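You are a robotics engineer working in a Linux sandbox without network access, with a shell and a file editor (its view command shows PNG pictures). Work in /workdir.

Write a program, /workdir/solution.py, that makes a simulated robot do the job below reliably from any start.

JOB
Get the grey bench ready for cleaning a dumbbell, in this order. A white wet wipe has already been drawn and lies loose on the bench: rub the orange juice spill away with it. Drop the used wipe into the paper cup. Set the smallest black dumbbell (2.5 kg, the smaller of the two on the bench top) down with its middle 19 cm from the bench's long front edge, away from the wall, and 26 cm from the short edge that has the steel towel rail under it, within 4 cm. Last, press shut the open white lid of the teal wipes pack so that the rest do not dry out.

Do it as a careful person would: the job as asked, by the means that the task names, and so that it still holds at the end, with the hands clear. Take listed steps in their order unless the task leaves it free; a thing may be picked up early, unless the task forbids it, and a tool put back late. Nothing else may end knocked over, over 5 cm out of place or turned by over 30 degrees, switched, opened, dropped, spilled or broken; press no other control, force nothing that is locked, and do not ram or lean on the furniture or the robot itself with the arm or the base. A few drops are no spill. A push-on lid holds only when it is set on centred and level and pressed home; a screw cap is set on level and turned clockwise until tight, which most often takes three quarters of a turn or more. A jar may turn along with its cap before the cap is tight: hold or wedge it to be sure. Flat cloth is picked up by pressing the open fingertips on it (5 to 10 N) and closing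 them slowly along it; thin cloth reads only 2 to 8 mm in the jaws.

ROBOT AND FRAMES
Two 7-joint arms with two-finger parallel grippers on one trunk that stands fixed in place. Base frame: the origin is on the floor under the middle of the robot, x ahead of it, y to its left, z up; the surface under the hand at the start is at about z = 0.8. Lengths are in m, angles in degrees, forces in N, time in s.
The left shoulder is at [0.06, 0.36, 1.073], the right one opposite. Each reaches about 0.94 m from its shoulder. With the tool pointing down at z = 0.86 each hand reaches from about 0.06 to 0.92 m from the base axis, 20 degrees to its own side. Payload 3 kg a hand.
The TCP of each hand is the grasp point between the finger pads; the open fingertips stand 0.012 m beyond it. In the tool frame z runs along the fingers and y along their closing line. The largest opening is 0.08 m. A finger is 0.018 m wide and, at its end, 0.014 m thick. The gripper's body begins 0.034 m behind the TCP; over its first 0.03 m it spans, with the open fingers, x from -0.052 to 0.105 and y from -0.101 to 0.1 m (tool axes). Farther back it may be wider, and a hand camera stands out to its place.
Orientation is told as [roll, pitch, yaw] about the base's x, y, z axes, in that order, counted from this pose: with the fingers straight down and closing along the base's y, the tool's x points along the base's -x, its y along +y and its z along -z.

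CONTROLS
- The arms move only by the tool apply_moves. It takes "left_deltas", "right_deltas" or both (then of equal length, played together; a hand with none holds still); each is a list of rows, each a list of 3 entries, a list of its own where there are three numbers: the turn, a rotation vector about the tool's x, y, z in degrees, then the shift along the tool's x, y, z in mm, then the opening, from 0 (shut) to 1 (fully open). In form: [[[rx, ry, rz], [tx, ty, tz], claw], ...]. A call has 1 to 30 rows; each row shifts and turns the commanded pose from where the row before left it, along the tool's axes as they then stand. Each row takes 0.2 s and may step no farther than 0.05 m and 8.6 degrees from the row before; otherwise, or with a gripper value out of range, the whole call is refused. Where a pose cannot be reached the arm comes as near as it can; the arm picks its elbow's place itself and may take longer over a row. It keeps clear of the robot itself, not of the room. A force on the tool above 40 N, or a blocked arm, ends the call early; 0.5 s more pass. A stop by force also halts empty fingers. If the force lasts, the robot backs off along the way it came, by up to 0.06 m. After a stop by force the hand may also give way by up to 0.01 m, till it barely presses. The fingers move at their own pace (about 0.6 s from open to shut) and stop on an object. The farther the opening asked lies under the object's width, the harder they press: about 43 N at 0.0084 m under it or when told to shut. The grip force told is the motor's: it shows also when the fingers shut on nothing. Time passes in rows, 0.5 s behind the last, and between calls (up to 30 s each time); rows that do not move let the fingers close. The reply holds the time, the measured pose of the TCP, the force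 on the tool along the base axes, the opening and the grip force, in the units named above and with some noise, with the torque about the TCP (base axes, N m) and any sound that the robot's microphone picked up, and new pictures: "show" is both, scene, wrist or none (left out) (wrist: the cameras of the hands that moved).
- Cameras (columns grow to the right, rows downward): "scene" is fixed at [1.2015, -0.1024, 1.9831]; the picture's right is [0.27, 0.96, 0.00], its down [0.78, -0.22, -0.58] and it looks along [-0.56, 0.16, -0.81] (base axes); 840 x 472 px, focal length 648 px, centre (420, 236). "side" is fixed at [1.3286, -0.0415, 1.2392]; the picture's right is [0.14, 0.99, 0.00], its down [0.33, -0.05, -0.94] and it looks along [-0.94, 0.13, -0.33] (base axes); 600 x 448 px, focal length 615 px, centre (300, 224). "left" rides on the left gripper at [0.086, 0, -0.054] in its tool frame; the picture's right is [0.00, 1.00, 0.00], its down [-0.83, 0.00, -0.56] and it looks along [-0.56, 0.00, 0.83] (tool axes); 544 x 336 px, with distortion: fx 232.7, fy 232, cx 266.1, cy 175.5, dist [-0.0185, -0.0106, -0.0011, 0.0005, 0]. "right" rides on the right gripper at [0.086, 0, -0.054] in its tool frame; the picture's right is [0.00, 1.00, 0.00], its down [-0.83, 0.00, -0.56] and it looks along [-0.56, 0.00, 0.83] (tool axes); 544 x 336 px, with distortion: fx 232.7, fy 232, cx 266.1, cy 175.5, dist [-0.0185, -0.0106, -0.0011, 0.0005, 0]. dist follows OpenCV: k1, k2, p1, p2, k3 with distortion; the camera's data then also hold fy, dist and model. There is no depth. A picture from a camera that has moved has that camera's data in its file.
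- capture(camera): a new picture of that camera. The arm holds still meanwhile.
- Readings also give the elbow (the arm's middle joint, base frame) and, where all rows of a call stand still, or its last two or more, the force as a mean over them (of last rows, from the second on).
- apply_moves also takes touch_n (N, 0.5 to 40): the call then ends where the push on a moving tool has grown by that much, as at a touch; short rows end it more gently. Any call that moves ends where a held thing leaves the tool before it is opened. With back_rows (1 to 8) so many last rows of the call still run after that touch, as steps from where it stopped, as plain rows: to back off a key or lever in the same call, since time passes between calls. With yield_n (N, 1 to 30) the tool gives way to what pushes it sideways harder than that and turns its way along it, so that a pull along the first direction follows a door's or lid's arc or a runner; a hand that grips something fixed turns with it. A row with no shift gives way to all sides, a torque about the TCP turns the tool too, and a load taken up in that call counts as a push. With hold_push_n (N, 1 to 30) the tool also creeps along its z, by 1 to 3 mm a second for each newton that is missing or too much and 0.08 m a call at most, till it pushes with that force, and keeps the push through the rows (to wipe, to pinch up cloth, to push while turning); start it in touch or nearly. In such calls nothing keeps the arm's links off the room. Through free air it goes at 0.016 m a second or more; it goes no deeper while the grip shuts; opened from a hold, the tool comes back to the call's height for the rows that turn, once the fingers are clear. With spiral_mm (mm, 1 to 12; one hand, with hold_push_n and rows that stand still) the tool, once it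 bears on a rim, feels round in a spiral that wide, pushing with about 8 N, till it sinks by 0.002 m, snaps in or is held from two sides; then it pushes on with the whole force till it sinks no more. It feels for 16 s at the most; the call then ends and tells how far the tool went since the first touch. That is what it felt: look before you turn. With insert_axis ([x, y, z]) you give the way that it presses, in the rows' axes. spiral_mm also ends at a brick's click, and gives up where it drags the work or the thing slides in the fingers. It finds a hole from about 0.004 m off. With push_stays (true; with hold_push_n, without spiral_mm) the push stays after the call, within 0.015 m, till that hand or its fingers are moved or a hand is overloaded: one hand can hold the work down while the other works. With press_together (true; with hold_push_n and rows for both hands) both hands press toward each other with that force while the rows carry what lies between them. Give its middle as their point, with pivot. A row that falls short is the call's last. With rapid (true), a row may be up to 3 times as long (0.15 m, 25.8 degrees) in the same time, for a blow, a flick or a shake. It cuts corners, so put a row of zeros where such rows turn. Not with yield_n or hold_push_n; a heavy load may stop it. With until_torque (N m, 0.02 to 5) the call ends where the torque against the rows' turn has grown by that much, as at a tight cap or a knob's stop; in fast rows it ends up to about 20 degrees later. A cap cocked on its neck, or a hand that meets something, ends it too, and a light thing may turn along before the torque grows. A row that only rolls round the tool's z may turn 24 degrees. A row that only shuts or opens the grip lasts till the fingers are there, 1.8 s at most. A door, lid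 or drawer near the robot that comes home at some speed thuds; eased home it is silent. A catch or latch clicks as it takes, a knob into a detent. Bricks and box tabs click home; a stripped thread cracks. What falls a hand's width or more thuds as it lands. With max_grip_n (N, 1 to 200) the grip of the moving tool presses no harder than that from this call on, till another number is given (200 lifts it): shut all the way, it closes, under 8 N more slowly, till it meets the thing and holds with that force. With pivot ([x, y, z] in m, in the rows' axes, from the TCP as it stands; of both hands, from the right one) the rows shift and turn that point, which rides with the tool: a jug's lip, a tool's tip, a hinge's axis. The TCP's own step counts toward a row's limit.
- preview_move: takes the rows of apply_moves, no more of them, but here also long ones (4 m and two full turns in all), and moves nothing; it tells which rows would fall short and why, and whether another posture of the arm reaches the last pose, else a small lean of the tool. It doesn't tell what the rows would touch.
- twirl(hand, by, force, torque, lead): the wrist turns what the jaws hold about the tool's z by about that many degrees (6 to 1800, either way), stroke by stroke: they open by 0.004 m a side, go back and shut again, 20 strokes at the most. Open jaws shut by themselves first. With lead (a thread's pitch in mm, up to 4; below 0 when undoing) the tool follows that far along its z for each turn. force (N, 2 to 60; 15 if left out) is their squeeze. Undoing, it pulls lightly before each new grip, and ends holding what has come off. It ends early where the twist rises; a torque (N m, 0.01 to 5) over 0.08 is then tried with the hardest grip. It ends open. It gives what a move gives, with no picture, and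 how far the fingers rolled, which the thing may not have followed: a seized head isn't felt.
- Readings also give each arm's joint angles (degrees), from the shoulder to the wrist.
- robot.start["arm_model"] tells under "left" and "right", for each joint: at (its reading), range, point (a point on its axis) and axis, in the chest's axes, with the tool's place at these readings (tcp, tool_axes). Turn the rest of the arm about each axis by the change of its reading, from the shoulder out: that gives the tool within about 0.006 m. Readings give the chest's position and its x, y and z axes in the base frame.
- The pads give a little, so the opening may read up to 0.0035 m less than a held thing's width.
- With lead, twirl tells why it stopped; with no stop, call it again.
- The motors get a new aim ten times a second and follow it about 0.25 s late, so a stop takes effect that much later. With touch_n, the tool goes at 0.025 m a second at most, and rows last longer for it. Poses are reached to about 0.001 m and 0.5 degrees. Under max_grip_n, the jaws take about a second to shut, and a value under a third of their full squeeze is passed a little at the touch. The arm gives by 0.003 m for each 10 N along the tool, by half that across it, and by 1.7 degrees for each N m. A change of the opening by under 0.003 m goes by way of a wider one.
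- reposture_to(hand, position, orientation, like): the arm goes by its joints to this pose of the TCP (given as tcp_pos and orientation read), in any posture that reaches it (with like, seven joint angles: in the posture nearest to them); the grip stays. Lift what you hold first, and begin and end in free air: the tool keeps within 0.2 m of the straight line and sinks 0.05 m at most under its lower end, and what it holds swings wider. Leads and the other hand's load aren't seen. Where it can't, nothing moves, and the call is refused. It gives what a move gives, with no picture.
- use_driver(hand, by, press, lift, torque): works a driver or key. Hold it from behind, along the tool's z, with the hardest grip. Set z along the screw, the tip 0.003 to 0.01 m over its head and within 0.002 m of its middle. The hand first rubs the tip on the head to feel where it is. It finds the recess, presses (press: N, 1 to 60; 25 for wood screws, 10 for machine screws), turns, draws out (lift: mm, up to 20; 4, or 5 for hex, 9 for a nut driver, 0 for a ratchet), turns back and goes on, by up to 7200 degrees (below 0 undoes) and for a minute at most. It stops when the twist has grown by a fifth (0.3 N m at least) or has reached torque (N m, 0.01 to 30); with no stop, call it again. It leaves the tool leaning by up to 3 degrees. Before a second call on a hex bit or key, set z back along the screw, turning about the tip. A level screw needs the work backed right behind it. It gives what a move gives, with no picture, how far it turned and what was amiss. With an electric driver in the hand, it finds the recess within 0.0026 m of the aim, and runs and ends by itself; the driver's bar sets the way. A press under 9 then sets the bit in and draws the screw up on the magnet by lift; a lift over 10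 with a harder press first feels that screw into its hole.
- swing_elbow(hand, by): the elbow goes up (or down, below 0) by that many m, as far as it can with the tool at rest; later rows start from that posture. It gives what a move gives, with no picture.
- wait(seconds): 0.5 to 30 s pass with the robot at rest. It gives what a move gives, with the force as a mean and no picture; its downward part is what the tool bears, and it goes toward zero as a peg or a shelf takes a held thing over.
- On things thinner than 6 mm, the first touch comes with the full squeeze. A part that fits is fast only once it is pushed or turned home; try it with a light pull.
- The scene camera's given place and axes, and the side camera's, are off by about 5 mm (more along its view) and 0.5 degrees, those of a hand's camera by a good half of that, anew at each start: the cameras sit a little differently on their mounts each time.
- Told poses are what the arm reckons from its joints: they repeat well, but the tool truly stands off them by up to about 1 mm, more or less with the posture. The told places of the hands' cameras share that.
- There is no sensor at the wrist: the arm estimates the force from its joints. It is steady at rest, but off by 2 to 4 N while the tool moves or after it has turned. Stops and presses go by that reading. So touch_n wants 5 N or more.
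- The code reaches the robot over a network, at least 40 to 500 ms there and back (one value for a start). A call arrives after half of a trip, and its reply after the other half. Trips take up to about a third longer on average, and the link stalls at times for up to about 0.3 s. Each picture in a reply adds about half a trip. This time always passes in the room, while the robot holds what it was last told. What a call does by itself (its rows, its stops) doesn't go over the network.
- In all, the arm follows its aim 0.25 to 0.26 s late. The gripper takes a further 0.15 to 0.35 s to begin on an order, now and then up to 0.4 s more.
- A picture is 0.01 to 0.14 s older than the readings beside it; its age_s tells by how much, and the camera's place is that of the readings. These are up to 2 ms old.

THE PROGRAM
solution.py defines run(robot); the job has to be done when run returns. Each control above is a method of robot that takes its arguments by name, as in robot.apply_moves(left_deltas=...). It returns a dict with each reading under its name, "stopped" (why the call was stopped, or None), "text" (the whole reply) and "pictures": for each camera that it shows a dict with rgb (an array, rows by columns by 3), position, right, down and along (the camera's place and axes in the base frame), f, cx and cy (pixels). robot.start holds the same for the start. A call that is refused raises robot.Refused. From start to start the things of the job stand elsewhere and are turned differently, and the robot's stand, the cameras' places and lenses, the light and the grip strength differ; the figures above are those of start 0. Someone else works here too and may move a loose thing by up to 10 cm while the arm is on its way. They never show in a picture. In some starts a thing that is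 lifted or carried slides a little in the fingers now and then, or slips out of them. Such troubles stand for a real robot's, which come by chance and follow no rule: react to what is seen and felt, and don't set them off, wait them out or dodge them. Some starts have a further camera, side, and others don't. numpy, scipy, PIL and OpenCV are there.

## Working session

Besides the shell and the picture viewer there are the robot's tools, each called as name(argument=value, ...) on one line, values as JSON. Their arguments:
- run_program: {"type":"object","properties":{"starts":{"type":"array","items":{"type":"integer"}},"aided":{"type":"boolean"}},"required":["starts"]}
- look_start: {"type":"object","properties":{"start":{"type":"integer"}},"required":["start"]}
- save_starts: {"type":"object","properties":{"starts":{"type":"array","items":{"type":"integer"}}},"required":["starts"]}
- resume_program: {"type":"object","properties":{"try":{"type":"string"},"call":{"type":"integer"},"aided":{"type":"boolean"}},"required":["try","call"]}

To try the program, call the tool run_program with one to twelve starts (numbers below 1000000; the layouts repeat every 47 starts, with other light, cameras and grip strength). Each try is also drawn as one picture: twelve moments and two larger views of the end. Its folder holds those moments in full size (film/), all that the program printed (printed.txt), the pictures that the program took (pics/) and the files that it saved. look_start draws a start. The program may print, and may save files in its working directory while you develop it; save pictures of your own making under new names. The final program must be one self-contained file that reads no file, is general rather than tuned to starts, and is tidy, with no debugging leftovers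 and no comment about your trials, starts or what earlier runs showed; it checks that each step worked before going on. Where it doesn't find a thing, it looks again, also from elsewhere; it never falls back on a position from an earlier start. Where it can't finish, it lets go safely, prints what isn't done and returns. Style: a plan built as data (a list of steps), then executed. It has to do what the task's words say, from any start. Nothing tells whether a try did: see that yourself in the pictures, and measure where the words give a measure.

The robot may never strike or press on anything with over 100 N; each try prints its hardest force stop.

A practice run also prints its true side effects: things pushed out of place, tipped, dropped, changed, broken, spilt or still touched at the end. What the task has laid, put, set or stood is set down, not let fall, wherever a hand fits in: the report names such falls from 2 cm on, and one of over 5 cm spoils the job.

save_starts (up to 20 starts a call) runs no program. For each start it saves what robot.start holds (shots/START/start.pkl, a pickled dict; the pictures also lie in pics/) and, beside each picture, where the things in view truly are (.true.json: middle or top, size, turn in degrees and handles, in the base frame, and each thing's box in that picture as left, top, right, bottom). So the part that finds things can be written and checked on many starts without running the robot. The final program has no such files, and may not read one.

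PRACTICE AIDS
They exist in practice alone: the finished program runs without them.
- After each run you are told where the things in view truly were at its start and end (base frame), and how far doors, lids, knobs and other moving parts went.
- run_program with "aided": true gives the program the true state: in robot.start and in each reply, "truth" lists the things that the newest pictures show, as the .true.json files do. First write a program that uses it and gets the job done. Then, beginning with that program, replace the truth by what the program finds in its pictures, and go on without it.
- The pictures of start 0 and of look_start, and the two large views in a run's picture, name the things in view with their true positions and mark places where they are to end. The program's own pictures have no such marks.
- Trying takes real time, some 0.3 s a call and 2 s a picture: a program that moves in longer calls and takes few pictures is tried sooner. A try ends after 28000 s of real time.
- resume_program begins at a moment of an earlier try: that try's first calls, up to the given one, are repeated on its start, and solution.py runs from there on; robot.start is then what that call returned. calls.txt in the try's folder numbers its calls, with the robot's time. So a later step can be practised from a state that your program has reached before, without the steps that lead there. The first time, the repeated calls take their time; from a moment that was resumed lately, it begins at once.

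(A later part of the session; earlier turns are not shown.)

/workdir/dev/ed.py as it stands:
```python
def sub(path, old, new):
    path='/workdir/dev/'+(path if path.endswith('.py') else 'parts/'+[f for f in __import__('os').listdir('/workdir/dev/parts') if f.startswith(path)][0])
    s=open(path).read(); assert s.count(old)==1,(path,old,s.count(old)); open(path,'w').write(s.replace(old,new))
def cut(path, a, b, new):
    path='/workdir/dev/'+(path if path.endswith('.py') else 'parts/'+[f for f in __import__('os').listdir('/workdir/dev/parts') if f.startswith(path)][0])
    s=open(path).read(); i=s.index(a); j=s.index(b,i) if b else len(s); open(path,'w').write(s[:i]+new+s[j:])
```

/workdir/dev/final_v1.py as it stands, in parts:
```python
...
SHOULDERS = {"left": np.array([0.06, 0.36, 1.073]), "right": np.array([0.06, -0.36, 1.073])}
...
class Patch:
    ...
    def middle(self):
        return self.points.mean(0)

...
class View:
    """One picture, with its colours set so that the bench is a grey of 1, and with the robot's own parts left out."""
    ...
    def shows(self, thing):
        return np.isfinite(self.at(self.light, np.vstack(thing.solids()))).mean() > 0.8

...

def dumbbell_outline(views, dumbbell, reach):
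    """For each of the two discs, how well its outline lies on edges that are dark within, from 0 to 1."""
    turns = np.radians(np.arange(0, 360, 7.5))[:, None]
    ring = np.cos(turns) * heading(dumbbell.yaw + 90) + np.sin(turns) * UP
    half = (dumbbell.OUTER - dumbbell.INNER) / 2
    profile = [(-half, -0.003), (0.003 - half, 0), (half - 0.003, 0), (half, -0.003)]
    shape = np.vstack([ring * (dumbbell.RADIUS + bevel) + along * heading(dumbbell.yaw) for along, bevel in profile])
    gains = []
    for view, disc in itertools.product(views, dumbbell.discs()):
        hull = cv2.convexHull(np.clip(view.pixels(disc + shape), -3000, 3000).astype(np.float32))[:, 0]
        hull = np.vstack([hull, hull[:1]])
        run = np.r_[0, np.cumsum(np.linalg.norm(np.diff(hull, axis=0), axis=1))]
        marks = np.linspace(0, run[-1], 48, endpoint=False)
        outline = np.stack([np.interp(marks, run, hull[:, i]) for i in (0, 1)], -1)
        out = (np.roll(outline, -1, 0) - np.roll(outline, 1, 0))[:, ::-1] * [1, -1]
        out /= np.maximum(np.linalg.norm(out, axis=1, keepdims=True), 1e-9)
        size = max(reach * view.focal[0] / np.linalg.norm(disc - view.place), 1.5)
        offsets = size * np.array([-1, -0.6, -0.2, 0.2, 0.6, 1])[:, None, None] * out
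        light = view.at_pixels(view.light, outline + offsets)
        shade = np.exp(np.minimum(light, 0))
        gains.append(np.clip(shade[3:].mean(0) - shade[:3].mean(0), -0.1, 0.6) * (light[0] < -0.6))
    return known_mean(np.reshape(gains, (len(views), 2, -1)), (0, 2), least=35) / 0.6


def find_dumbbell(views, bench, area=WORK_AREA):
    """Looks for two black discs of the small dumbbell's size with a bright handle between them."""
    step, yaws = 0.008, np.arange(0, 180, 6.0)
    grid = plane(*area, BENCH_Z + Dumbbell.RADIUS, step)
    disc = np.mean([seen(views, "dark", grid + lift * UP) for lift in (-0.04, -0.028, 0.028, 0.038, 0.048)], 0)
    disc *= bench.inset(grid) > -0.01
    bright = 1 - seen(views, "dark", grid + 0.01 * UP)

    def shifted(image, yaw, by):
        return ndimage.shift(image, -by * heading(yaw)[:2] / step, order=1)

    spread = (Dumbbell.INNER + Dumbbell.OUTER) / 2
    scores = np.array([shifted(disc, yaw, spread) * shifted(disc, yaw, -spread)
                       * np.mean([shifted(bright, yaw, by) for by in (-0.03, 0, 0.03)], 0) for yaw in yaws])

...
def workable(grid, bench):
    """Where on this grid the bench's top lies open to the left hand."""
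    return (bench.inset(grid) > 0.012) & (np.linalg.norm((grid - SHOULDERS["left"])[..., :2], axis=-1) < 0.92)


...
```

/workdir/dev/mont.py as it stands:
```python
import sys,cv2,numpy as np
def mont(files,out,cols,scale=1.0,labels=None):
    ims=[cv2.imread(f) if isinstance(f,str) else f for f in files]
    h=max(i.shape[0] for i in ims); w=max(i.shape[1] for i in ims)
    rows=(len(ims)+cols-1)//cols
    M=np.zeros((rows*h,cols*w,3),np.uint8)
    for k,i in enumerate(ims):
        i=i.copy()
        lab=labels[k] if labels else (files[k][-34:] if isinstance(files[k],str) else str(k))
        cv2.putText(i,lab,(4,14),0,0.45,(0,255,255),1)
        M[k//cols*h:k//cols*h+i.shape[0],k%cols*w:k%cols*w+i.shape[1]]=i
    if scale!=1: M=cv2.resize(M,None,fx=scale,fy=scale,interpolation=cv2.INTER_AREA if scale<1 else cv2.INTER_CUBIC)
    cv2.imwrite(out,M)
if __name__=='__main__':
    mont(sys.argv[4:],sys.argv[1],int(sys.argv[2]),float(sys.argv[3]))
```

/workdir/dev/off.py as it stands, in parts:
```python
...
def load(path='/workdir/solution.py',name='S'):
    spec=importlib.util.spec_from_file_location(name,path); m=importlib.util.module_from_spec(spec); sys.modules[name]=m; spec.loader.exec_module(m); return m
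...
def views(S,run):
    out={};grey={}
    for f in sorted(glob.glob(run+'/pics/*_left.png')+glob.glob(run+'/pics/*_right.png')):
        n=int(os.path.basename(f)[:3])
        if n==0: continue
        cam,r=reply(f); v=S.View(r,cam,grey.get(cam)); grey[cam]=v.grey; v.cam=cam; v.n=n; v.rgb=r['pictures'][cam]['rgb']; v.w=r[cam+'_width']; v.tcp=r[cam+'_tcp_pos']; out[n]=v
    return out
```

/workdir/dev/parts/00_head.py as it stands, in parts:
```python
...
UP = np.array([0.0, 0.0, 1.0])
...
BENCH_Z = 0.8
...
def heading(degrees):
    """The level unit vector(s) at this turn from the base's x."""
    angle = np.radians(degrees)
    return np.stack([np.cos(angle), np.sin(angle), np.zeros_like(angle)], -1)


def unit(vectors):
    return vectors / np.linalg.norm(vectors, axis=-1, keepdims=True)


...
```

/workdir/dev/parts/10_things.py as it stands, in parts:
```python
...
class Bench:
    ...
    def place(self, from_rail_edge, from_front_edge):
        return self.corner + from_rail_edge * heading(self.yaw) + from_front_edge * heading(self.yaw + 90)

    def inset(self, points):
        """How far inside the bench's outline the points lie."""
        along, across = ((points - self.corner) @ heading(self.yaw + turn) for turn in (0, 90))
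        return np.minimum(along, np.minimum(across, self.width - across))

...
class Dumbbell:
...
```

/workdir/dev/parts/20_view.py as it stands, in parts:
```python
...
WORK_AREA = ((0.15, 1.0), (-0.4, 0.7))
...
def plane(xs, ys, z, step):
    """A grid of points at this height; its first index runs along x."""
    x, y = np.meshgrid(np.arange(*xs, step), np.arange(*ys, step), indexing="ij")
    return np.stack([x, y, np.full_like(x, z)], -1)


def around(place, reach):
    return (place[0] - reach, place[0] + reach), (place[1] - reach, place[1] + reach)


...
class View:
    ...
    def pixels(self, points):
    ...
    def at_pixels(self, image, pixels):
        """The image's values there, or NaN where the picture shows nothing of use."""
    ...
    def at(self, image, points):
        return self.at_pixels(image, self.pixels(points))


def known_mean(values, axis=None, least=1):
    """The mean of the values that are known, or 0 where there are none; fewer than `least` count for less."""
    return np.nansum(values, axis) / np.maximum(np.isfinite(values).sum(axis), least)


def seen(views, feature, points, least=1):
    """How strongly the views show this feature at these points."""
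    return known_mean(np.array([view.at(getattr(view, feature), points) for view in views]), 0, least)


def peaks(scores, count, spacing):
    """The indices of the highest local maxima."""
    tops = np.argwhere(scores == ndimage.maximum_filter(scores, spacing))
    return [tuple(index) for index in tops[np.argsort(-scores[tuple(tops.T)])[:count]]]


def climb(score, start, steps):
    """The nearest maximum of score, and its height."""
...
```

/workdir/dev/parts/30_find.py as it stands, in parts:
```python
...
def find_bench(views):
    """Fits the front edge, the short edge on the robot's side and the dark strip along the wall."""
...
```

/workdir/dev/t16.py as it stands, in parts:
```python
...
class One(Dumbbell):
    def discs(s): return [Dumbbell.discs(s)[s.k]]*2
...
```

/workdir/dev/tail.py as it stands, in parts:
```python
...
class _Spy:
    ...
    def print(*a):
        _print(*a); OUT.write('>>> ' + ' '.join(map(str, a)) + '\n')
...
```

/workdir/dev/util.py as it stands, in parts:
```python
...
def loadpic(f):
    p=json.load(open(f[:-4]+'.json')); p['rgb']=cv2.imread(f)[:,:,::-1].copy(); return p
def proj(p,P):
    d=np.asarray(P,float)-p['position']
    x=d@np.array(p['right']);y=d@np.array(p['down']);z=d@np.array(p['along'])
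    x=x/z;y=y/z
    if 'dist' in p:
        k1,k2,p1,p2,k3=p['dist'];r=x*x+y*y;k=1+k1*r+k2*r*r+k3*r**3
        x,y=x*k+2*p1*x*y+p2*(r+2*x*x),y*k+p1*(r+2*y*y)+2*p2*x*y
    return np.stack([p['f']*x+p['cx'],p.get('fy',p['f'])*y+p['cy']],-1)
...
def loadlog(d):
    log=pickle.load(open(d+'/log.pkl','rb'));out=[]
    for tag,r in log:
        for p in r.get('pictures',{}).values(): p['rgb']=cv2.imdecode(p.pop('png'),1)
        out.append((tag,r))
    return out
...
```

```bash
cd /workdir && cat > dev/t18.py <<'EOF'
from off import *
import itertools,pickle,time
from scipy import ndimage
S=load()
from S import *
def samples(views, dumbbell, reach):
    turns = np.radians(np.arange(0, 360, 7.5))[:, None]
    ring = np.cos(turns) * heading(dumbbell.yaw + 90) + np.sin(turns) * UP
    half = (dumbbell.OUTER - dumbbell.INNER) / 2
    profile = [(-half, -0.003), (0.003 - half, 0), (half - 0.003, 0), (half, -0.003)]
    shape = np.vstack([ring * (dumbbell.RADIUS + bevel) + along * heading(dumbbell.yaw) for along, bevel in profile])
    L=[]
    for view, disc in itertools.product(views, dumbbell.discs()):
        hull = cv2.convexHull(np.clip(view.pixels(disc + shape), -3000, 3000).astype(np.float32))[:, 0]
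        hull = np.vstack([hull, hull[:1]])
        run = np.r_[0, np.cumsum(np.linalg.norm(np.diff(hull, axis=0), axis=1))]
        marks = np.linspace(0, run[-1], 48, endpoint=False)
        outline = np.stack([np.interp(marks, run, hull[:, i]) for i in (0, 1)], -1)
        out = (np.roll(outline, -1, 0) - np.roll(outline, 1, 0))[:, ::-1] * [1, -1]
        out /= np.maximum(np.linalg.norm(out, axis=1, keepdims=True), 1e-9)
        size = max(reach * view.focal[0] / np.linalg.norm(disc - view.place), 1.5)
        offsets = size * np.array([-1, -0.6, -0.2, 0.2, 0.6, 1])[:, None, None] * out
        L.append(view.at_pixels(view.light, outline + offsets))
    return np.moveaxis(np.reshape(L,(len(views),2,6,-1)),2,0)
def old(light):
    shade = np.exp(np.minimum(light, 0))
    return known_mean(np.clip(shade[3:].mean(0) - shade[:3].mean(0), -0.1, 0.6) * (light[0] < -0.6),(0,2),least=35)/.6
def new(light):
    shade = np.exp(np.minimum(light, 0))
    return known_mean(np.clip((shade[3:].mean(0) - shade[:3].mean(0))/np.maximum(shade[-1],.3), -0.1, 0.6) * (light[0] < -0.6),(0,2),least=35)/.6
def built(n): return Dumbbell(np.array([n[0],n[1],.854]),n[2])
def cands(views,bench,area,F,keep=3):
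    step, yaws = 0.008, np.arange(0, 180, 6.0)
    grid = plane(*area, BENCH_Z + Dumbbell.RADIUS, step)
    disc = np.mean([seen(views, "dark", grid + lift * UP) for lift in (-0.04, -0.028, 0.028, 0.038, 0.048)], 0)
    disc *= bench.inset(grid) > -0.025
    bright = 1 - seen(views, "dark", grid + 0.01 * UP)
    def shifted(image, yaw, by): return ndimage.shift(image, -by * heading(yaw)[:2] / step, order=1)
    spread = (Dumbbell.INNER + Dumbbell.OUTER) / 2
    scores = np.array([shifted(disc, yaw, spread) * shifted(disc, yaw, -spread)* np.mean([shifted(bright, yaw, by) for by in (-0.03, 0, 0.03)], 0) for yaw in yaws])
    roughly=lambda n:F(samples(views,built(n),.012)).mean()
    guesses = [[*grid[i, j, :2], yaws[turn]] for turn, i, j in peaks(scores, 80, 3) if scores[turn, i, j] > 0.15]
    if not guesses: return None
    fits = [climb(roughly, guess, np.array([0.006, 0.006, 5])) for guess in sorted(guesses, key=roughly)[-keep:]]
    return climb(lambda n:F(samples(views,built(n),.003)).mean(),max(fits, key=lambda fit: fit[1])[0], np.array([0.002, 0.002, 1.5]))[0]
def sets(V):
    ns=sorted(V);out=[]
    for i,n in enumerate(ns):
        g=ns[i:i+4]
        if [V[k].cam for k in g]==['right','right','left','left'] and g[3]-g[0]<=10 and V[g[0]].tcp[2]>1.03 and V[g[1]].tcp[2]>1.03 and g[2]-g[1]<=5: out.append((tuple(g),WORK_AREA))
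    ing={k for g,_ in out for k in g}
    for n in ns:
        if n not in ing:
            v=V[n]; p=v.place+v.axes[2]*(0.85-v.place[2])/v.axes[2][2]
            out.append(((n,),around(p if v.cam=='right' else np.array([.5,-.05]),.22 if v.cam=='right' else .24)))
    return out
if __name__=='__main__':
    for run in sys.argv[1:]:
        V=views(S,run);ns=sorted(V)
        b=find_bench([V[n] for n in ns[:4]]);R=[]
        for g,area in sets(V):
            W=[V[n] for n in g];n=cands(W,b,area,new)
            R.append((g,V[g[0]].cam,n,None if n is None else samples(W,built(n),.003)))
        pickle.dump((b,R),open('dev/cache/'+os.path.basename(run)+'.pkl','wb'))
        print(run,len(R),flush=True)
EOF
mkdir -p dev/cache; time python3 dev/t18.py runs/018_start33; (python3 dev/t18.py runs/015_* runs/012_* runs/013_start1* > dev/cache/a.log 2>&1 &); python3 dev/t18.py runs/018_* runs/014_* runs/013_start[45] > dev/cache/b.log 2>&1; tail -n2 dev/cache/*.log
```

```text
runs/018_start33 26
==> dev/cache/a.log <==
runs/012_start61 15
runs/012_start65 17

==> dev/cache/b.log <==
runs/013_start4 24
runs/013_start5 20
real	0m5.986s
user	0m5.966s
sys	0m0.232s
```

```bash
cd /workdir && sleep 45; tail -n1 dev/cache/a.log; ls dev/cache | wc -l; cat > dev/t19.py <<'EOF'
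from t18 import *
from mont import mont
rows=[]
for f in sorted(glob.glob('dev/cache/0*.pkl')):
    b,R=pickle.load(open(f,'rb'))
    for g,cam,n,L in R:
        if n is not None: rows.append((os.path.basename(f)[:-4],g,cam,n,old(L),new(L)))
print(len(rows))
h=np.array([r[5].mean() for r in rows]); print(np.histogram(h,np.arange(0,1.01,.05))[0])
h=np.array([r[4].mean() for r in rows]); print(np.histogram(h,np.arange(0,1.01,.05))[0])
def draw(run,g,n):
    ims=[]
    k=g[0] if len(g)==1 else g[1]
    f=glob.glob(f'runs/{run}/pics/{k:03d}_*.png')[0];p=loadpic(f);im=(255*(p['rgb'][:,:,::-1]/255.)**.7).astype(np.uint8).copy()
    D=built(n);t=np.radians(np.arange(0,360,10))[:,None];ring=(np.cos(t)*heading(D.yaw+90)+np.sin(t)*UP)*D.RADIUS
    for d in D.discs():
        P=np.vstack([d+ring+s*.0107*heading(D.yaw) for s in(-1,1)])
        if ((P-p['position'])@p['along']).min()>.01: cv2.polylines(im,[cv2.convexHull(proj(p,P).clip(-3000,3000).astype(np.int32))],True,(0,0,255),1)
    return im
if __name__=='__main__':
    lo,hi=float(sys.argv[1]),float(sys.argv[2])
    sel=sorted([r for r in rows if lo<r[5].mean()<=hi],key=lambda r:r[5].mean())
    print(len(sel))
    sel=sel[:int(sys.argv[3])] if int(sys.argv[3])>0 else sel[int(sys.argv[3]):]
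    mont([draw(r[0],r[1],r[3]) for r in sel],'view/amb.png',6,.55,[f'{r[0][4:]} {r[1][0]}x{len(r[1])} new{r[5].round(2)} old{r[4].round(2)}' for r in sel])
    for i,r in enumerate(sel): print(i,r[0],r[1][0],len(r[1]),r[2],r[5].round(2),r[4].round(2))
EOF
python3 dev/t19.py 0.15 0.42 48
```

```text
runs/013_start16 22
46
553
[14 41 51 21 29 12 33 36 57 61 41 38 47 34 27 11  0  0  0  0]
[43 63 26 42 38 37 53 54 57 47 33 36 13 11  0  0  0  0  0  0]
149
0 015_start25 76 4 right [0.25 0.07] [0.15 0.05]
1 013_start16 163 1 left [0.3  0.01] [0.25 0.01]
2 012_start55 113 1 left [0.29 0.03] [0.17 0.02]
3 013_start12 49 1 left [0.09 0.24] [0.07 0.14]
4 018_start31 80 1 right [0.21 0.12] [0.2  0.08]
5 012_start57 43 1 left [0.29 0.05] [0.2  0.03]
6 014_start103 104 1 left [0.02 0.33] [0.01 0.26]
7 014_start102 143 1 left [0.19 0.16] [0.15 0.11]
8 018_start33 73 1 right [0.01 0.34] [0.01 0.17]
9 013_start4 153 1 right [0.17 0.18] [0.13 0.16]
10 018_start39 71 1 right [0.3  0.05] [0.22 0.03]
11 014_start47 46 1 left [0.07 0.29] [0.04 0.15]
12 013_start16 122 1 left [0.17 0.2 ] [0.11 0.13]
13 015_start25 158 4 right [0.34 0.04] [0.25 0.02]
14 015_start21 124 1 left [-0.02  0.4 ] [-0.01  0.34]
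15 015_start25 387 4 right [0.33 0.05] [0.24 0.03]
16 014_start102 77 1 right [0.27 0.11] [0.19 0.08]
17 018_start38 110 1 left [0.01 0.38] [0.01 0.26]
18 015_start25 349 4 right [0.33 0.05] [0.24 0.04]
19 013_start5 152 1 left [-0.02  0.41] [-0.01  0.35]
20 014_start112 60 1 left [0.19 0.21] [0.1  0.18]
21 013_start15 231 1 left [0.   0.41] [0.   0.35]
22 013_start15 134 1 left [0.38 0.04] [0.18 0.01]
23 013_start10 42 1 left [0.12 0.3 ] [0.06 0.17]
24 014_start58 109 1 left [0.34 0.09] [0.27 0.07]
25 018_start30 118 1 left [0.24 0.19] [0.23 0.16]
26 018_start35 102 1 right [0.16 0.27] [0.12 0.14]
27 018_start32 113 1 left [0.14 0.29] [0.08 0.2 ]
28 018_start35 51 1 left [0.42 0.02] [0.19 0.01]
29 014_start112 70 1 right [0.31 0.13] [0.24 0.12]
30 015_start21 69 1 right [0.38 0.07] [0.27 0.06]
31 014_start47 98 1 left [0.22 0.23] [0.17 0.17]
32 012_start61 70 1 right [0.36 0.09] [0.3  0.07]
33 012_start57 116 1 left [0.43 0.02] [0.38 0.01]
34 012_start17 72 1 right [0.37 0.08] [0.23 0.02]
35 014_start103 63 1 left [0.23 0.23] [0.2  0.16]
36 014_start47 101 1 left [0.23 0.22] [0.21 0.16]
37 018_start39 77 1 right [0.24 0.22] [0.22 0.2 ]
38 015_start25 60 1 left [0.22 0.25] [0.18 0.22]
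39 013_start12 67 1 left [0.07 0.39] [0.05 0.26]
40 013_start15 219 1 left [0.44 0.02] [0.41 0.01]
41 014_start113 64 1 left [0.24 0.23] [0.2  0.19]
42 014_start113 111 1 left [0.33 0.15] [0.24 0.13]
43 015_start28 129 1 left [0.09 0.39] [0.07 0.33]
44 018_start32 73 1 right [0.02 0.45] [0.01 0.35]
45 014_start58 118 1 left [0.44 0.03] [0.34 0.03]
46 013_start12 56 1 left [0.09 0.4 ] [0.05 0.28]
47 012_start61 104 1 left [0.41 0.09] [0.37 0.05]
```

```bash
cd /workdir && cat > dev/t20.py <<'EOF'
from t19 import *
import collections
conf=collections.defaultdict(list)
for r in rows:
    if r[5].mean()>.42 and r[5].min()>.2: conf[r[0]].append(r[3])
conf['018_start33'].append(np.array([.3602,-.1831,123.8]))
def lab(r): return any(np.hypot(*(r[3][:2]-c[:2]))<.012 and abs((r[3][2]-c[2]+90)%180-90)<7 for c in conf[r[0]])
T=[r for r in rows if lab(r)];F=[r for r in rows if not lab(r)]
print(len(T),len(F))
acc_old=lambda r:r[4].mean()>.2 and r[4].min()>.05
print('old: true accepted',sum(map(acc_old,T)),'other accepted',sum(map(acc_old,F)))
for m in(.2,.22,.25,.27,.3):
  for k in(.05,.08,.1,.12,.15):
    a=lambda r:r[5].mean()>m and r[5].min()>k
    print(m,k,sum(map(a,T)),sum(map(a,F)),end=' | ')
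  print()
sel=sorted([r for r in F if r[5].mean()>.2 and r[5].min()>.05 or acc_old(r)],key=lambda r:-r[5].mean())[:36]
mont([draw(r[0],r[1],r[3]) for r in sel],'view/amb.png',6,.55,[f'{r[0][4:]} {r[1][0]}x{len(r[1])} new{r[5].round(2)} old{r[4].round(2)}' for r in sel])
for i,r in enumerate(sel): print(i,r[0],r[1][0],len(r[1]),r[2],r[5].round(2),r[4].round(2))
print([ (r[1][0],r[5].round(2).tolist()) for r in T if r[0]=='018_start33'])
EOF
python3 dev/t20.py
```

```text
553
[14 41 51 21 29 12 33 36 57 61 41 38 47 34 27 11  0  0  0  0]
[43 63 26 42 38 37 53 54 57 47 33 36 13 11  0  0  0  0  0  0]
365 188
old: true accepted 336 other accepted 16
0.2 0.05 349 52 | 0.2 0.08 348 43 | 0.2 0.1 344 34 | 0.2 0.12 342 32 | 0.2 0.15 336 29 | 
0.22 0.05 349 47 | 0.22 0.08 348 38 | 0.22 0.1 344 30 | 0.22 0.12 342 29 | 0.22 0.15 336 27 | 
0.25 0.05 349 30 | 0.25 0.08 348 23 | 0.25 0.1 344 21 | 0.25 0.12 342 20 | 0.25 0.15 336 20 | 
0.27 0.05 349 25 | 0.27 0.08 348 22 | 0.27 0.1 344 20 | 0.27 0.12 342 19 | 0.27 0.15 336 19 | 
0.3 0.05 347 21 | 0.3 0.08 346 19 | 0.3 0.1 342 17 | 0.3 0.12 340 16 | 0.3 0.15 334 16 | 
0 018_start33 178 1 right [0.59 0.25] [0.55 0.18]
1 012_start48 3 4 right [0.46 0.34] [0.23 0.24]
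2 012_start48 69 1 right [0.54 0.23] [0.33 0.18]
3 014_start103 113 1 left [0.7  0.06] [0.6  0.04]
4 018_start33 200 1 right [0.63 0.12] [0.58 0.08]
5 015_start22 3 4 right [0.48 0.25] [0.29 0.17]
6 014_start113 43 1 left [0.15 0.54] [0.1  0.34]
7 015_start22 85 1 right [0.51 0.18] [0.34 0.13]
8 015_start25 408 4 right [0.22 0.45] [0.11 0.22]
9 014_start103 100 1 left [0.57 0.09] [0.52 0.07]
10 015_start25 100 4 right [0.2  0.46] [0.09 0.22]
11 015_start25 220 4 right [0.2  0.44] [0.1  0.21]
12 015_start25 334 4 right [0.19 0.45] [0.1  0.22]
13 015_start25 142 4 right [0.2  0.44] [0.1  0.22]
14 015_start25 180 4 right [0.19 0.45] [0.09 0.23]
15 018_start39 44 1 left [0.09 0.54] [0.05 0.31]
16 015_start25 259 4 right [0.2  0.43] [0.1  0.21]
17 013_start11 128 1 right [0.3  0.33] [0.27 0.31]
18 015_start25 373 4 right [0.2  0.43] [0.1  0.21]
19 015_start25 296 4 right [0.21 0.42] [0.11 0.21]
20 012_start48 43 1 left [0.54 0.07] [0.39 0.04]
21 018_start35 64 1 left [0.37 0.22] [0.29 0.17]
22 014_start106 57 1 left [0.06 0.5 ] [0.02 0.41]
23 014_start113 108 1 left [0.27 0.28] [0.23 0.21]
24 014_start102 134 1 left [0.35 0.2 ] [0.3  0.16]
25 015_start27 129 1 left [0.45 0.07] [0.37 0.04]
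26 018_start39 128 1 left [0.45 0.07] [0.39 0.05]
27 015_start27 142 1 left [0.43 0.07] [0.37 0.04]
28 014_start113 121 1 left [0.26 0.25] [0.23 0.19]
29 018_start33 184 1 left [0.08 0.42] [0.05 0.38]
30 012_start61 100 1 left [0.41 0.09] [0.3  0.03]
31 018_start35 73 1 right [0.19 0.31] [0.11 0.17]
32 012_start61 104 1 left [0.41 0.09] [0.37 0.05]
33 013_start12 56 1 left [0.09 0.4 ] [0.05 0.28]
34 015_start28 129 1 left [0.09 0.39] [0.07 0.33]
35 014_start113 111 1 left [0.33 0.15] [0.24 0.13]
[(3, [0.38, 0.51]), (75, [0.2, 0.52]), (88, [0.3, 0.37]), (100, [0.41, 0.45]), (117, [0.2, 0.53]), (131, [0.29, 0.38]), (142, [0.41, 0.45]), (66, [0.55, 0.25]), (73, [0.01, 0.34]), (114, [0.25, 0.34]), (156, [0.57, 0.17])]
```

View /workdir/view/amb.png

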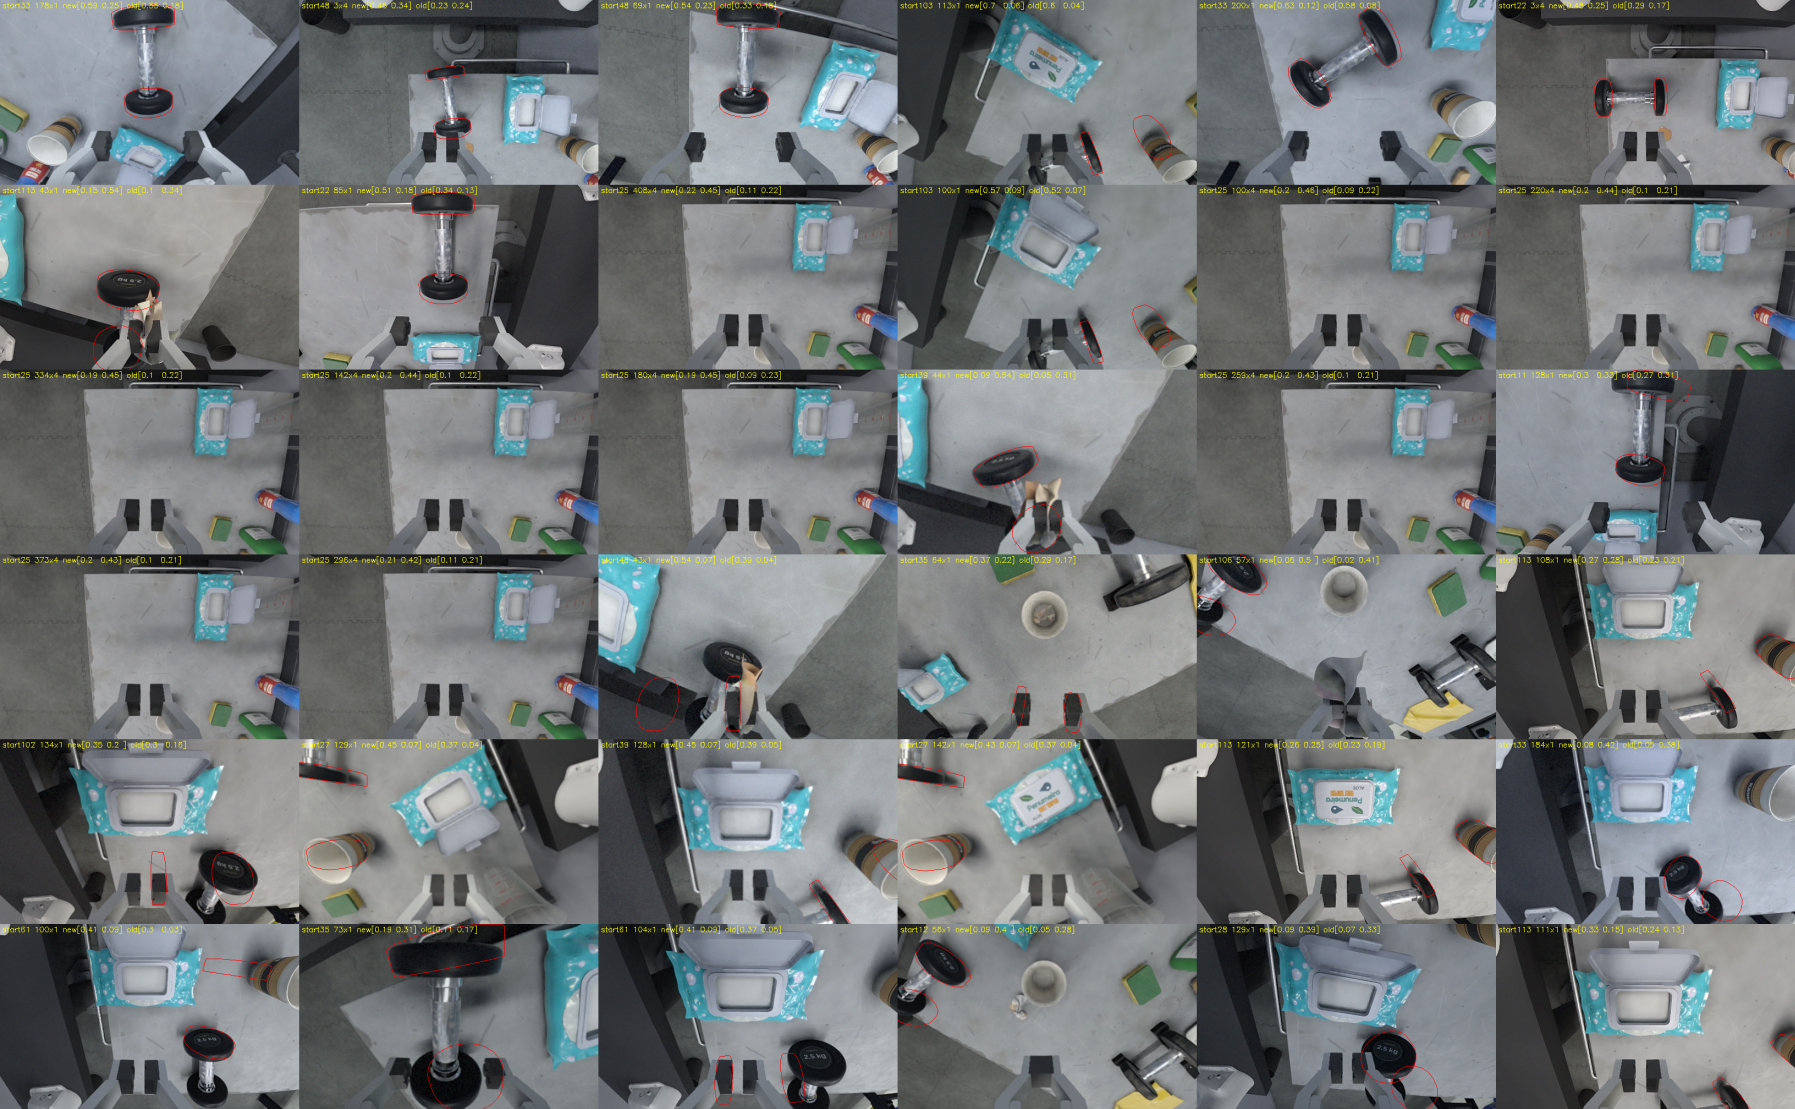

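```bash
cd /workdir && cat > dev/t21.py <<'EOF'
from t19 import *
import collections
conf=collections.defaultdict(list)
for r in rows:
    if r[5].mean()>.38 and r[5].min()>.2: conf[r[0]].append(r[3])
conf['018_start33'].append(np.array([.3602,-.1831,123.8]))
def lab(r): return any(np.hypot(*(r[3][:2]-c[:2]))<.012 and abs((r[3][2]-c[2]+90)%180-90)<7 for c in conf[r[0]])
def profile(views,D):
    ax=heading(D.yaw);out=[]
    for v in views:
        side=unit(np.cross(ax,v.place-D.middle))
        P=D.middle+np.linspace(-.04,.04,17)[:,None,None]*ax+np.linspace(-.026,.026,27)[:,None]*side
        out.append(v.at(v.light,P))
    return np.array(out)
out=[];cur=None
for r in rows:
    if r[0]!=cur: cur=r[0];V=views(S,'runs/'+cur)
    out.append((r,lab(r),profile([V[n] for n in r[1]],built(r[3]))))
pickle.dump(out,open('dev/cache/prof.pk','wb'))
EOF
python3 dev/t21.py; cat > dev/t22.py <<'EOF'
import pickle,numpy as np,warnings
warnings.simplefilter('ignore');np.set_printoptions(precision=2,suppress=True,linewidth=220)
out=pickle.load(open('dev/cache/prof.pk','rb'))
T=[(r,p) for r,l,p in out if l];F=[(r,p) for r,l,p in out if not l]
P=np.array([np.nanmean(p,(0,1)) for r,p in T if r[2]=='right']);print(np.nanmean(P,0));print(np.nanstd(P,0))
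for r,p in T:
    if r[0]=='018_start33': print(r[1][0],np.nanmean(p,(0,1)))
for r,p in F:
    if r[0]=='015_start25' and r[5].mean()>.3: print(r[1][0],r[3],np.nanmean(p,(0,1)))
EOF
python3 dev/t22.py
```

```text
553
[14 41 51 21 29 12 33 36 57 61 41 38 47 34 27 11  0  0  0  0]
[43 63 26 42 38 37 53 54 57 47 33 36 13 11  0  0  0  0  0  0]
[-0.52 -0.58 -0.64 -0.68 -0.58 -0.48 -0.46 -0.38 -0.31 -0.22 -0.14 -0.06  0.05  0.17  0.22  0.18  0.1   0.03 -0.07 -0.17 -0.22 -0.23 -0.28 -0.36 -0.35 -0.33 -0.3 ]
[0.27 0.28 0.29 0.29 0.25 0.19 0.17 0.17 0.18 0.21 0.21 0.21 0.21 0.22 0.21 0.21 0.2  0.22 0.21 0.17 0.16 0.17 0.21 0.25 0.25 0.24 0.24]
3 [-0.94 -1.01 -1.07 -1.03 -0.82 -0.79 -0.83 -0.75 -0.66 -0.55 -0.45 -0.34 -0.2  -0.05  0.03  0.02  0.03 -0.04 -0.17 -0.25 -0.29 -0.34 -0.51 -0.7  -0.71 -0.67 -0.62]
75 [-0.54 -0.51 -0.49 -0.47 -0.43 -0.46 -0.42 -0.35 -0.3  -0.26 -0.14 -0.04  0.05  0.08  0.04 -0.07 -0.2  -0.31 -0.34 -0.46 -0.77 -0.84 -0.92 -1.01 -0.99 -0.91 -0.83]
88 [-0.73 -0.68 -0.58 -0.53 -0.48 -0.32 -0.17 -0.07 -0.04  0.04  0.11  0.2   0.25  0.24  0.15  0.02 -0.1  -0.19 -0.27 -0.34 -0.59 -0.65 -0.76 -0.98 -0.94 -0.8  -0.67]
100 [-0.76 -0.76 -0.75 -0.72 -0.54 -0.29 -0.2  -0.1   0.01  0.12  0.18  0.22  0.23  0.16  0.1   0.08  0.03  0.01 -0.06 -0.17 -0.24 -0.29 -0.44 -0.72 -0.8  -0.86 -1.  ]
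117 [-0.58 -0.56 -0.53 -0.51 -0.48 -0.48 -0.43 -0.35 -0.3  -0.27 -0.16 -0.05  0.05  0.09  0.05 -0.07 -0.2  -0.31 -0.34 -0.42 -0.71 -0.82 -0.89 -0.98 -0.98 -0.9  -0.82]
131 [-0.78 -0.73 -0.63 -0.59 -0.53 -0.37 -0.19 -0.1  -0.06  0.    0.08  0.16  0.21  0.21  0.13  0.   -0.11 -0.2  -0.3  -0.37 -0.64 -0.69 -0.78 -0.98 -0.96 -0.84 -0.71]
142 [-0.78 -0.77 -0.76 -0.75 -0.55 -0.31 -0.21 -0.11 -0.    0.1   0.16  0.21  0.21  0.14  0.09  0.06  0.01 -0.02 -0.11 -0.2  -0.27 -0.33 -0.46 -0.73 -0.81 -0.88 -1.06]
66 [-0.51 -0.65 -0.73 -0.78 -0.76 -0.63 -0.65 -0.53 -0.44 -0.31 -0.15 -0.04  0.09  0.31  0.41  0.34  0.22  0.12  0.   -0.07 -0.09 -0.09 -0.13 -0.13 -0.11 -0.09 -0.07]
73 [-0.7  -0.62 -0.4  -0.15 -0.13 -0.17 -0.14 -0.02  0.22  0.39  0.42  0.34  0.19  0.04 -0.11 -0.17 -0.25 -0.27 -0.26 -0.25 -0.23 -0.23 -0.21 -0.19 -0.16 -0.14 -0.13]
114 [-0.59 -0.66 -0.74 -0.81 -0.85 -0.68 -0.56 -0.33 -0.29 -0.25 -0.18 -0.06  0.06  0.21  0.34  0.32  0.14  0.02 -0.1  -0.17 -0.19 -0.26 -0.16 -0.13 -0.12 -0.1  -0.08]
156 [-0.62 -0.67 -0.74 -0.8  -0.81 -0.63 -0.51 -0.35 -0.24 -0.22 -0.17 -0.07  0.07  0.19  0.3   0.32  0.18  0.02 -0.08 -0.17 -0.17 -0.25 -0.15 -0.12 -0.1  -0.09 -0.07]
178 [-0.24 -0.27 -0.31 -0.34 -0.34 -0.31 -0.3  -0.18 -0.18 -0.15 -0.04  0.11  0.24  0.34  0.34  0.2   0.04 -0.06 -0.15 -0.16 -0.24 -0.21 -0.19 -0.18 -0.16 -0.14 -0.12]
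200 [-0.59 -0.66 -0.72 -0.77 -0.62 -0.45 -0.44 -0.32 -0.3  -0.31 -0.28 -0.17 -0.02  0.11  0.07 -0.11 -0.29 -0.37 -0.42 -0.41 -0.42 -0.43 -0.7  -0.7  -0.66 -0.6  -0.55]
100 [ 1.    0.17 98.64] [-0.32 -0.48 -0.66 -0.75 -0.75 -0.74 -0.73 -0.7  -0.65 -0.59 -0.51 -0.41 -0.28 -0.2  -0.18 -0.17 -0.17 -0.16 -0.16 -0.13 -0.14 -0.27 -0.37 -0.42 -0.47 -0.46 -0.39]
142 [ 1.    0.17 98.32] [-0.32 -0.49 -0.67 -0.73 -0.73 -0.71 -0.69 -0.66 -0.61 -0.54 -0.45 -0.35 -0.24 -0.17 -0.17 -0.16 -0.15 -0.15 -0.12 -0.1  -0.12 -0.26 -0.38 -0.45 -0.47 -0.41 -0.37]
180 [ 1.    0.17 97.93] [-0.22 -0.35 -0.53 -0.66 -0.67 -0.66 -0.65 -0.62 -0.58 -0.51 -0.44 -0.35 -0.23 -0.13 -0.1  -0.1  -0.09 -0.09 -0.08 -0.06 -0.05 -0.14 -0.27 -0.36 -0.41 -0.39 -0.32]
220 [ 0.99  0.17 98.4 ] [-0.31 -0.44 -0.6  -0.72 -0.76 -0.75 -0.74 -0.71 -0.67 -0.6  -0.52 -0.42 -0.31 -0.21 -0.18 -0.17 -0.17 -0.16 -0.15 -0.12 -0.11 -0.21 -0.33 -0.42 -0.47 -0.47 -0.41]
259 [ 1.    0.17 98.4 ] [-0.32 -0.48 -0.65 -0.73 -0.73 -0.72 -0.71 -0.67 -0.62 -0.55 -0.46 -0.37 -0.26 -0.17 -0.16 -0.16 -0.15 -0.15 -0.13 -0.11 -0.13 -0.26 -0.38 -0.44 -0.49 -0.43 -0.38]
296 [ 1.    0.17 99.46] [-0.34 -0.46 -0.62 -0.69 -0.69 -0.67 -0.65 -0.61 -0.55 -0.47 -0.38 -0.29 -0.2  -0.12 -0.11 -0.11 -0.1  -0.1  -0.08 -0.05 -0.11 -0.23 -0.31 -0.35 -0.41 -0.34 -0.29]
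334 [ 1.    0.17 98.6 ] [-0.38 -0.51 -0.65 -0.75 -0.75 -0.74 -0.72 -0.69 -0.63 -0.56 -0.46 -0.37 -0.27 -0.2  -0.18 -0.17 -0.17 -0.17 -0.14 -0.12 -0.16 -0.28 -0.39 -0.46 -0.51 -0.46 -0.4 ]
373 [ 0.99  0.17 98.37] [-0.28 -0.42 -0.58 -0.71 -0.74 -0.73 -0.72 -0.69 -0.64 -0.58 -0.5  -0.4  -0.3  -0.2  -0.16 -0.15 -0.15 -0.13 -0.13 -0.11 -0.09 -0.18 -0.31 -0.37 -0.43 -0.44 -0.38]
408 [ 1.    0.17 98.63] [-0.4  -0.54 -0.7  -0.78 -0.79 -0.79 -0.77 -0.74 -0.68 -0.61 -0.52 -0.41 -0.31 -0.24 -0.22 -0.22 -0.21 -0.2  -0.18 -0.16 -0.19 -0.3  -0.41 -0.49 -0.52 -0.47 -0.43]
```

```bash
cd /workdir && cp -r dev/parts dev/parts_v1 && python3 - <<'EOF'
import sys; sys.path.insert(0,'dev')
from ed import *
sub('30','''        gains.append(np.clip(shade[3:].mean(0) - shade[:3].mean(0), -0.1, 0.6) * (light[0] < -0.6))
''','''        contrast = (shade[3:].mean(0) - shade[:3].mean(0)) / np.maximum(shade[-1], 0.3)
        gains.append(np.clip(contrast, -0.1, 0.6) * (light[0] < -0.6))
''')
sub('30','''    disc *= bench.inset(grid) > -0.01
''','''    disc *= (bench.inset(grid) > -0.025) & in_reach(grid, "right")
''')
sub('30','''def dumbbell_outline(''','''def in_reach(points, side):
    return np.linalg.norm((points - SHOULDERS[side])[..., :2], axis=-1) < 0.92


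def dumbbell_outline(''')
sub('30','''(np.linalg.norm((grid - SHOULDERS["left"])[..., :2], axis=-1) < 0.92)''','''in_reach(grid, "left")''')
EOF
cat dev/parts/[0-7]*.py | grep -v 'DEBUG\[' > dev/cand.py; diff dev/cand.py dev/final_v1.py
cat > dev/t23.py <<'EOF'
from off import *
import pickle
A=load('/workdir/dev/final_v1.py','A');B=load('/workdir/dev/cand.py','B')
from t18 import sets
def raw(M,W,b,area):
    got=[];orig=M.dumbbell_outline
    def spy(v,d,r): got.append(d); return orig(v,d,r)
    M.dumbbell_outline=spy
    f=M.find_dumbbell(W,b,area);M.dumbbell_outline=orig
    if not got: return None
    d=got[-1];return dict(p=np.r_[d.middle[:2],d.yaw],s3=orig(W,d,.003),s6=orig(W,d,.006),ok=f is not None,shows=W[0].shows(d))
for run in sys.argv[1:]:
    V=views(B,run);ns=sorted(V);b=B.find_bench([V[n] for n in ns[:4]]);R=[]
    if os.path.exists(run+'/log.pkl'):
        log=loadlog(run);L=dict(log);g={}
        assert len(log)==len(ns),(run,len(log),len(ns))
        for n,(c,r) in zip(ns,log):
            cam=list(r['pictures'])[0];v=B.View(r,cam,g.get(cam));g[cam]=v.grey
            v.cam=cam;v.tcp=np.array(r[cam+'_tcp_pos']);v.truth=[t for t in r.get('truth',[]) if t['name'].startswith('short two')];V[n]=v
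    for g,area in sets(V):
        W=[V[n] for n in g];t=[t for v in W for t in getattr(v,'truth',[])]
        R.append(dict(run=os.path.basename(run),g=g,cam=W[0].cam,z=W[0].tcp[2],a=raw(A,W,b,area),b=raw(B,W,b,area),t=t[0] if t else None))
    pickle.dump(R,open('dev/cache/'+os.path.basename(run)+'.ab','wb'));print(run,flush=True)
EOF
(python3 dev/t23.py runs/015_* runs/012_* runs/013_start1* > dev/cache/a.log 2>&1 &); python3 dev/t23.py runs/018_* runs/014_* runs/013_start[45] > dev/cache/b.log 2>&1; sleep 60; tail -n3 dev/cache/*.log
```

```text
421,424d420
< def in_reach(points, side):
<     return np.linalg.norm((points - SHOULDERS[side])[..., :2], axis=-1) < 0.92
< 
< 
445,446c441
<         contrast = (shade[3:].mean(0) - shade[:3].mean(0)) / np.maximum(shade[-1], 0.3)
<         gains.append(np.clip(contrast, -0.1, 0.6) * (light[0] < -0.6))
---
>         gains.append(np.clip(shade[3:].mean(0) - shade[:3].mean(0), -0.1, 0.6) * (light[0] < -0.6))
455c450
<     disc *= (bench.inset(grid) > -0.025) & in_reach(grid, "right")
---
>     disc *= bench.inset(grid) > -0.01
650c645
<     return (bench.inset(grid) > 0.012) & in_reach(grid, "left")
---
>     return (bench.inset(grid) > 0.012) & (np.linalg.norm((grid - SHOULDERS["left"])[..., :2], axis=-1) < 0.92)
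==> dev/cache/a.log <==
runs/013_start14
runs/013_start15
runs/013_start16

==> dev/cache/b.log <==
runs/014_start58
runs/013_start4
runs/013_start5
```

```bash
cd /workdir && cat > dev/t24.py <<'EOF'
import pickle,glob,numpy as np,collections
np.set_printoptions(precision=2,suppress=True,linewidth=220)
R=[r for f in sorted(glob.glob('dev/cache/*.ab')) for r in pickle.load(open(f,'rb'))]
print(next(r['t'] for r in R if r['t']))
def err(r,k):
    t=r['t'];return 1000*np.hypot(*(r[k]['p'][:2]-t['middle'][:2]))
def kind(r): return 'survey' if len(r['g'])>1 else r['cam']+('-close' if r['z']<.96 else '-down')
for kd in('survey','right-down','right-close','left-down','left-close'):
    X=[r for r in R if kind(r)==kd and r['t']]
    for k in 'ab':
        e=np.array([err(r,k) for r in X if r[k] and r[k]['ok'] and (r['cam']=='right' or r[k]['shows'])])
        print(kd,k,len(X),'accepted',len(e),'err pct',np.percentile(e,[50,90,100]) if len(e) else '', 'n>12:',(e>12).sum())
print('scores of right finds: low ones')
for kd in('survey','right-down'):
    X=[r for r in R if kind(r)==kd]
    for r in sorted(X,key=lambda r:r['b']['s6'].mean() if r['b'] else 0)[:44 if kd=='survey' else 14]:
        b=r['b'];print(kd,r['run'],r['g'][0],*( (b['p'],b['s3'],b['s6'],r['a'] and r['a']['ok'],r['t'] and round(err(r,'b'))) if b else [None]))
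EOF
python3 dev/t24.py
```

```text
{'name': 'short two and a half kilo dumbbell', 'centre': [0.479, -0.029, 0.854], 'size': [0.108, 0.181, 0.108], 'yaw': 20.0, 'tilt': 0, 'foot_top_z': [0.8, 0.908]}Traceback (most recent call last):
  File "/workdir/dev/t24.py", line 11, in <module>
    e=np.array([err(r,k) for r in X if r[k] and r[k]['ok'] and (r['cam']=='right' or r[k]['shows'])])
                ~~~^^^^^
  File "/workdir/dev/t24.py", line 6, in err
    t=r['t'];return 1000*np.hypot(*(r[k]['p'][:2]-t['middle'][:2]))
                                                  ~^^^^^^^^^^
KeyError: 'middle'
```

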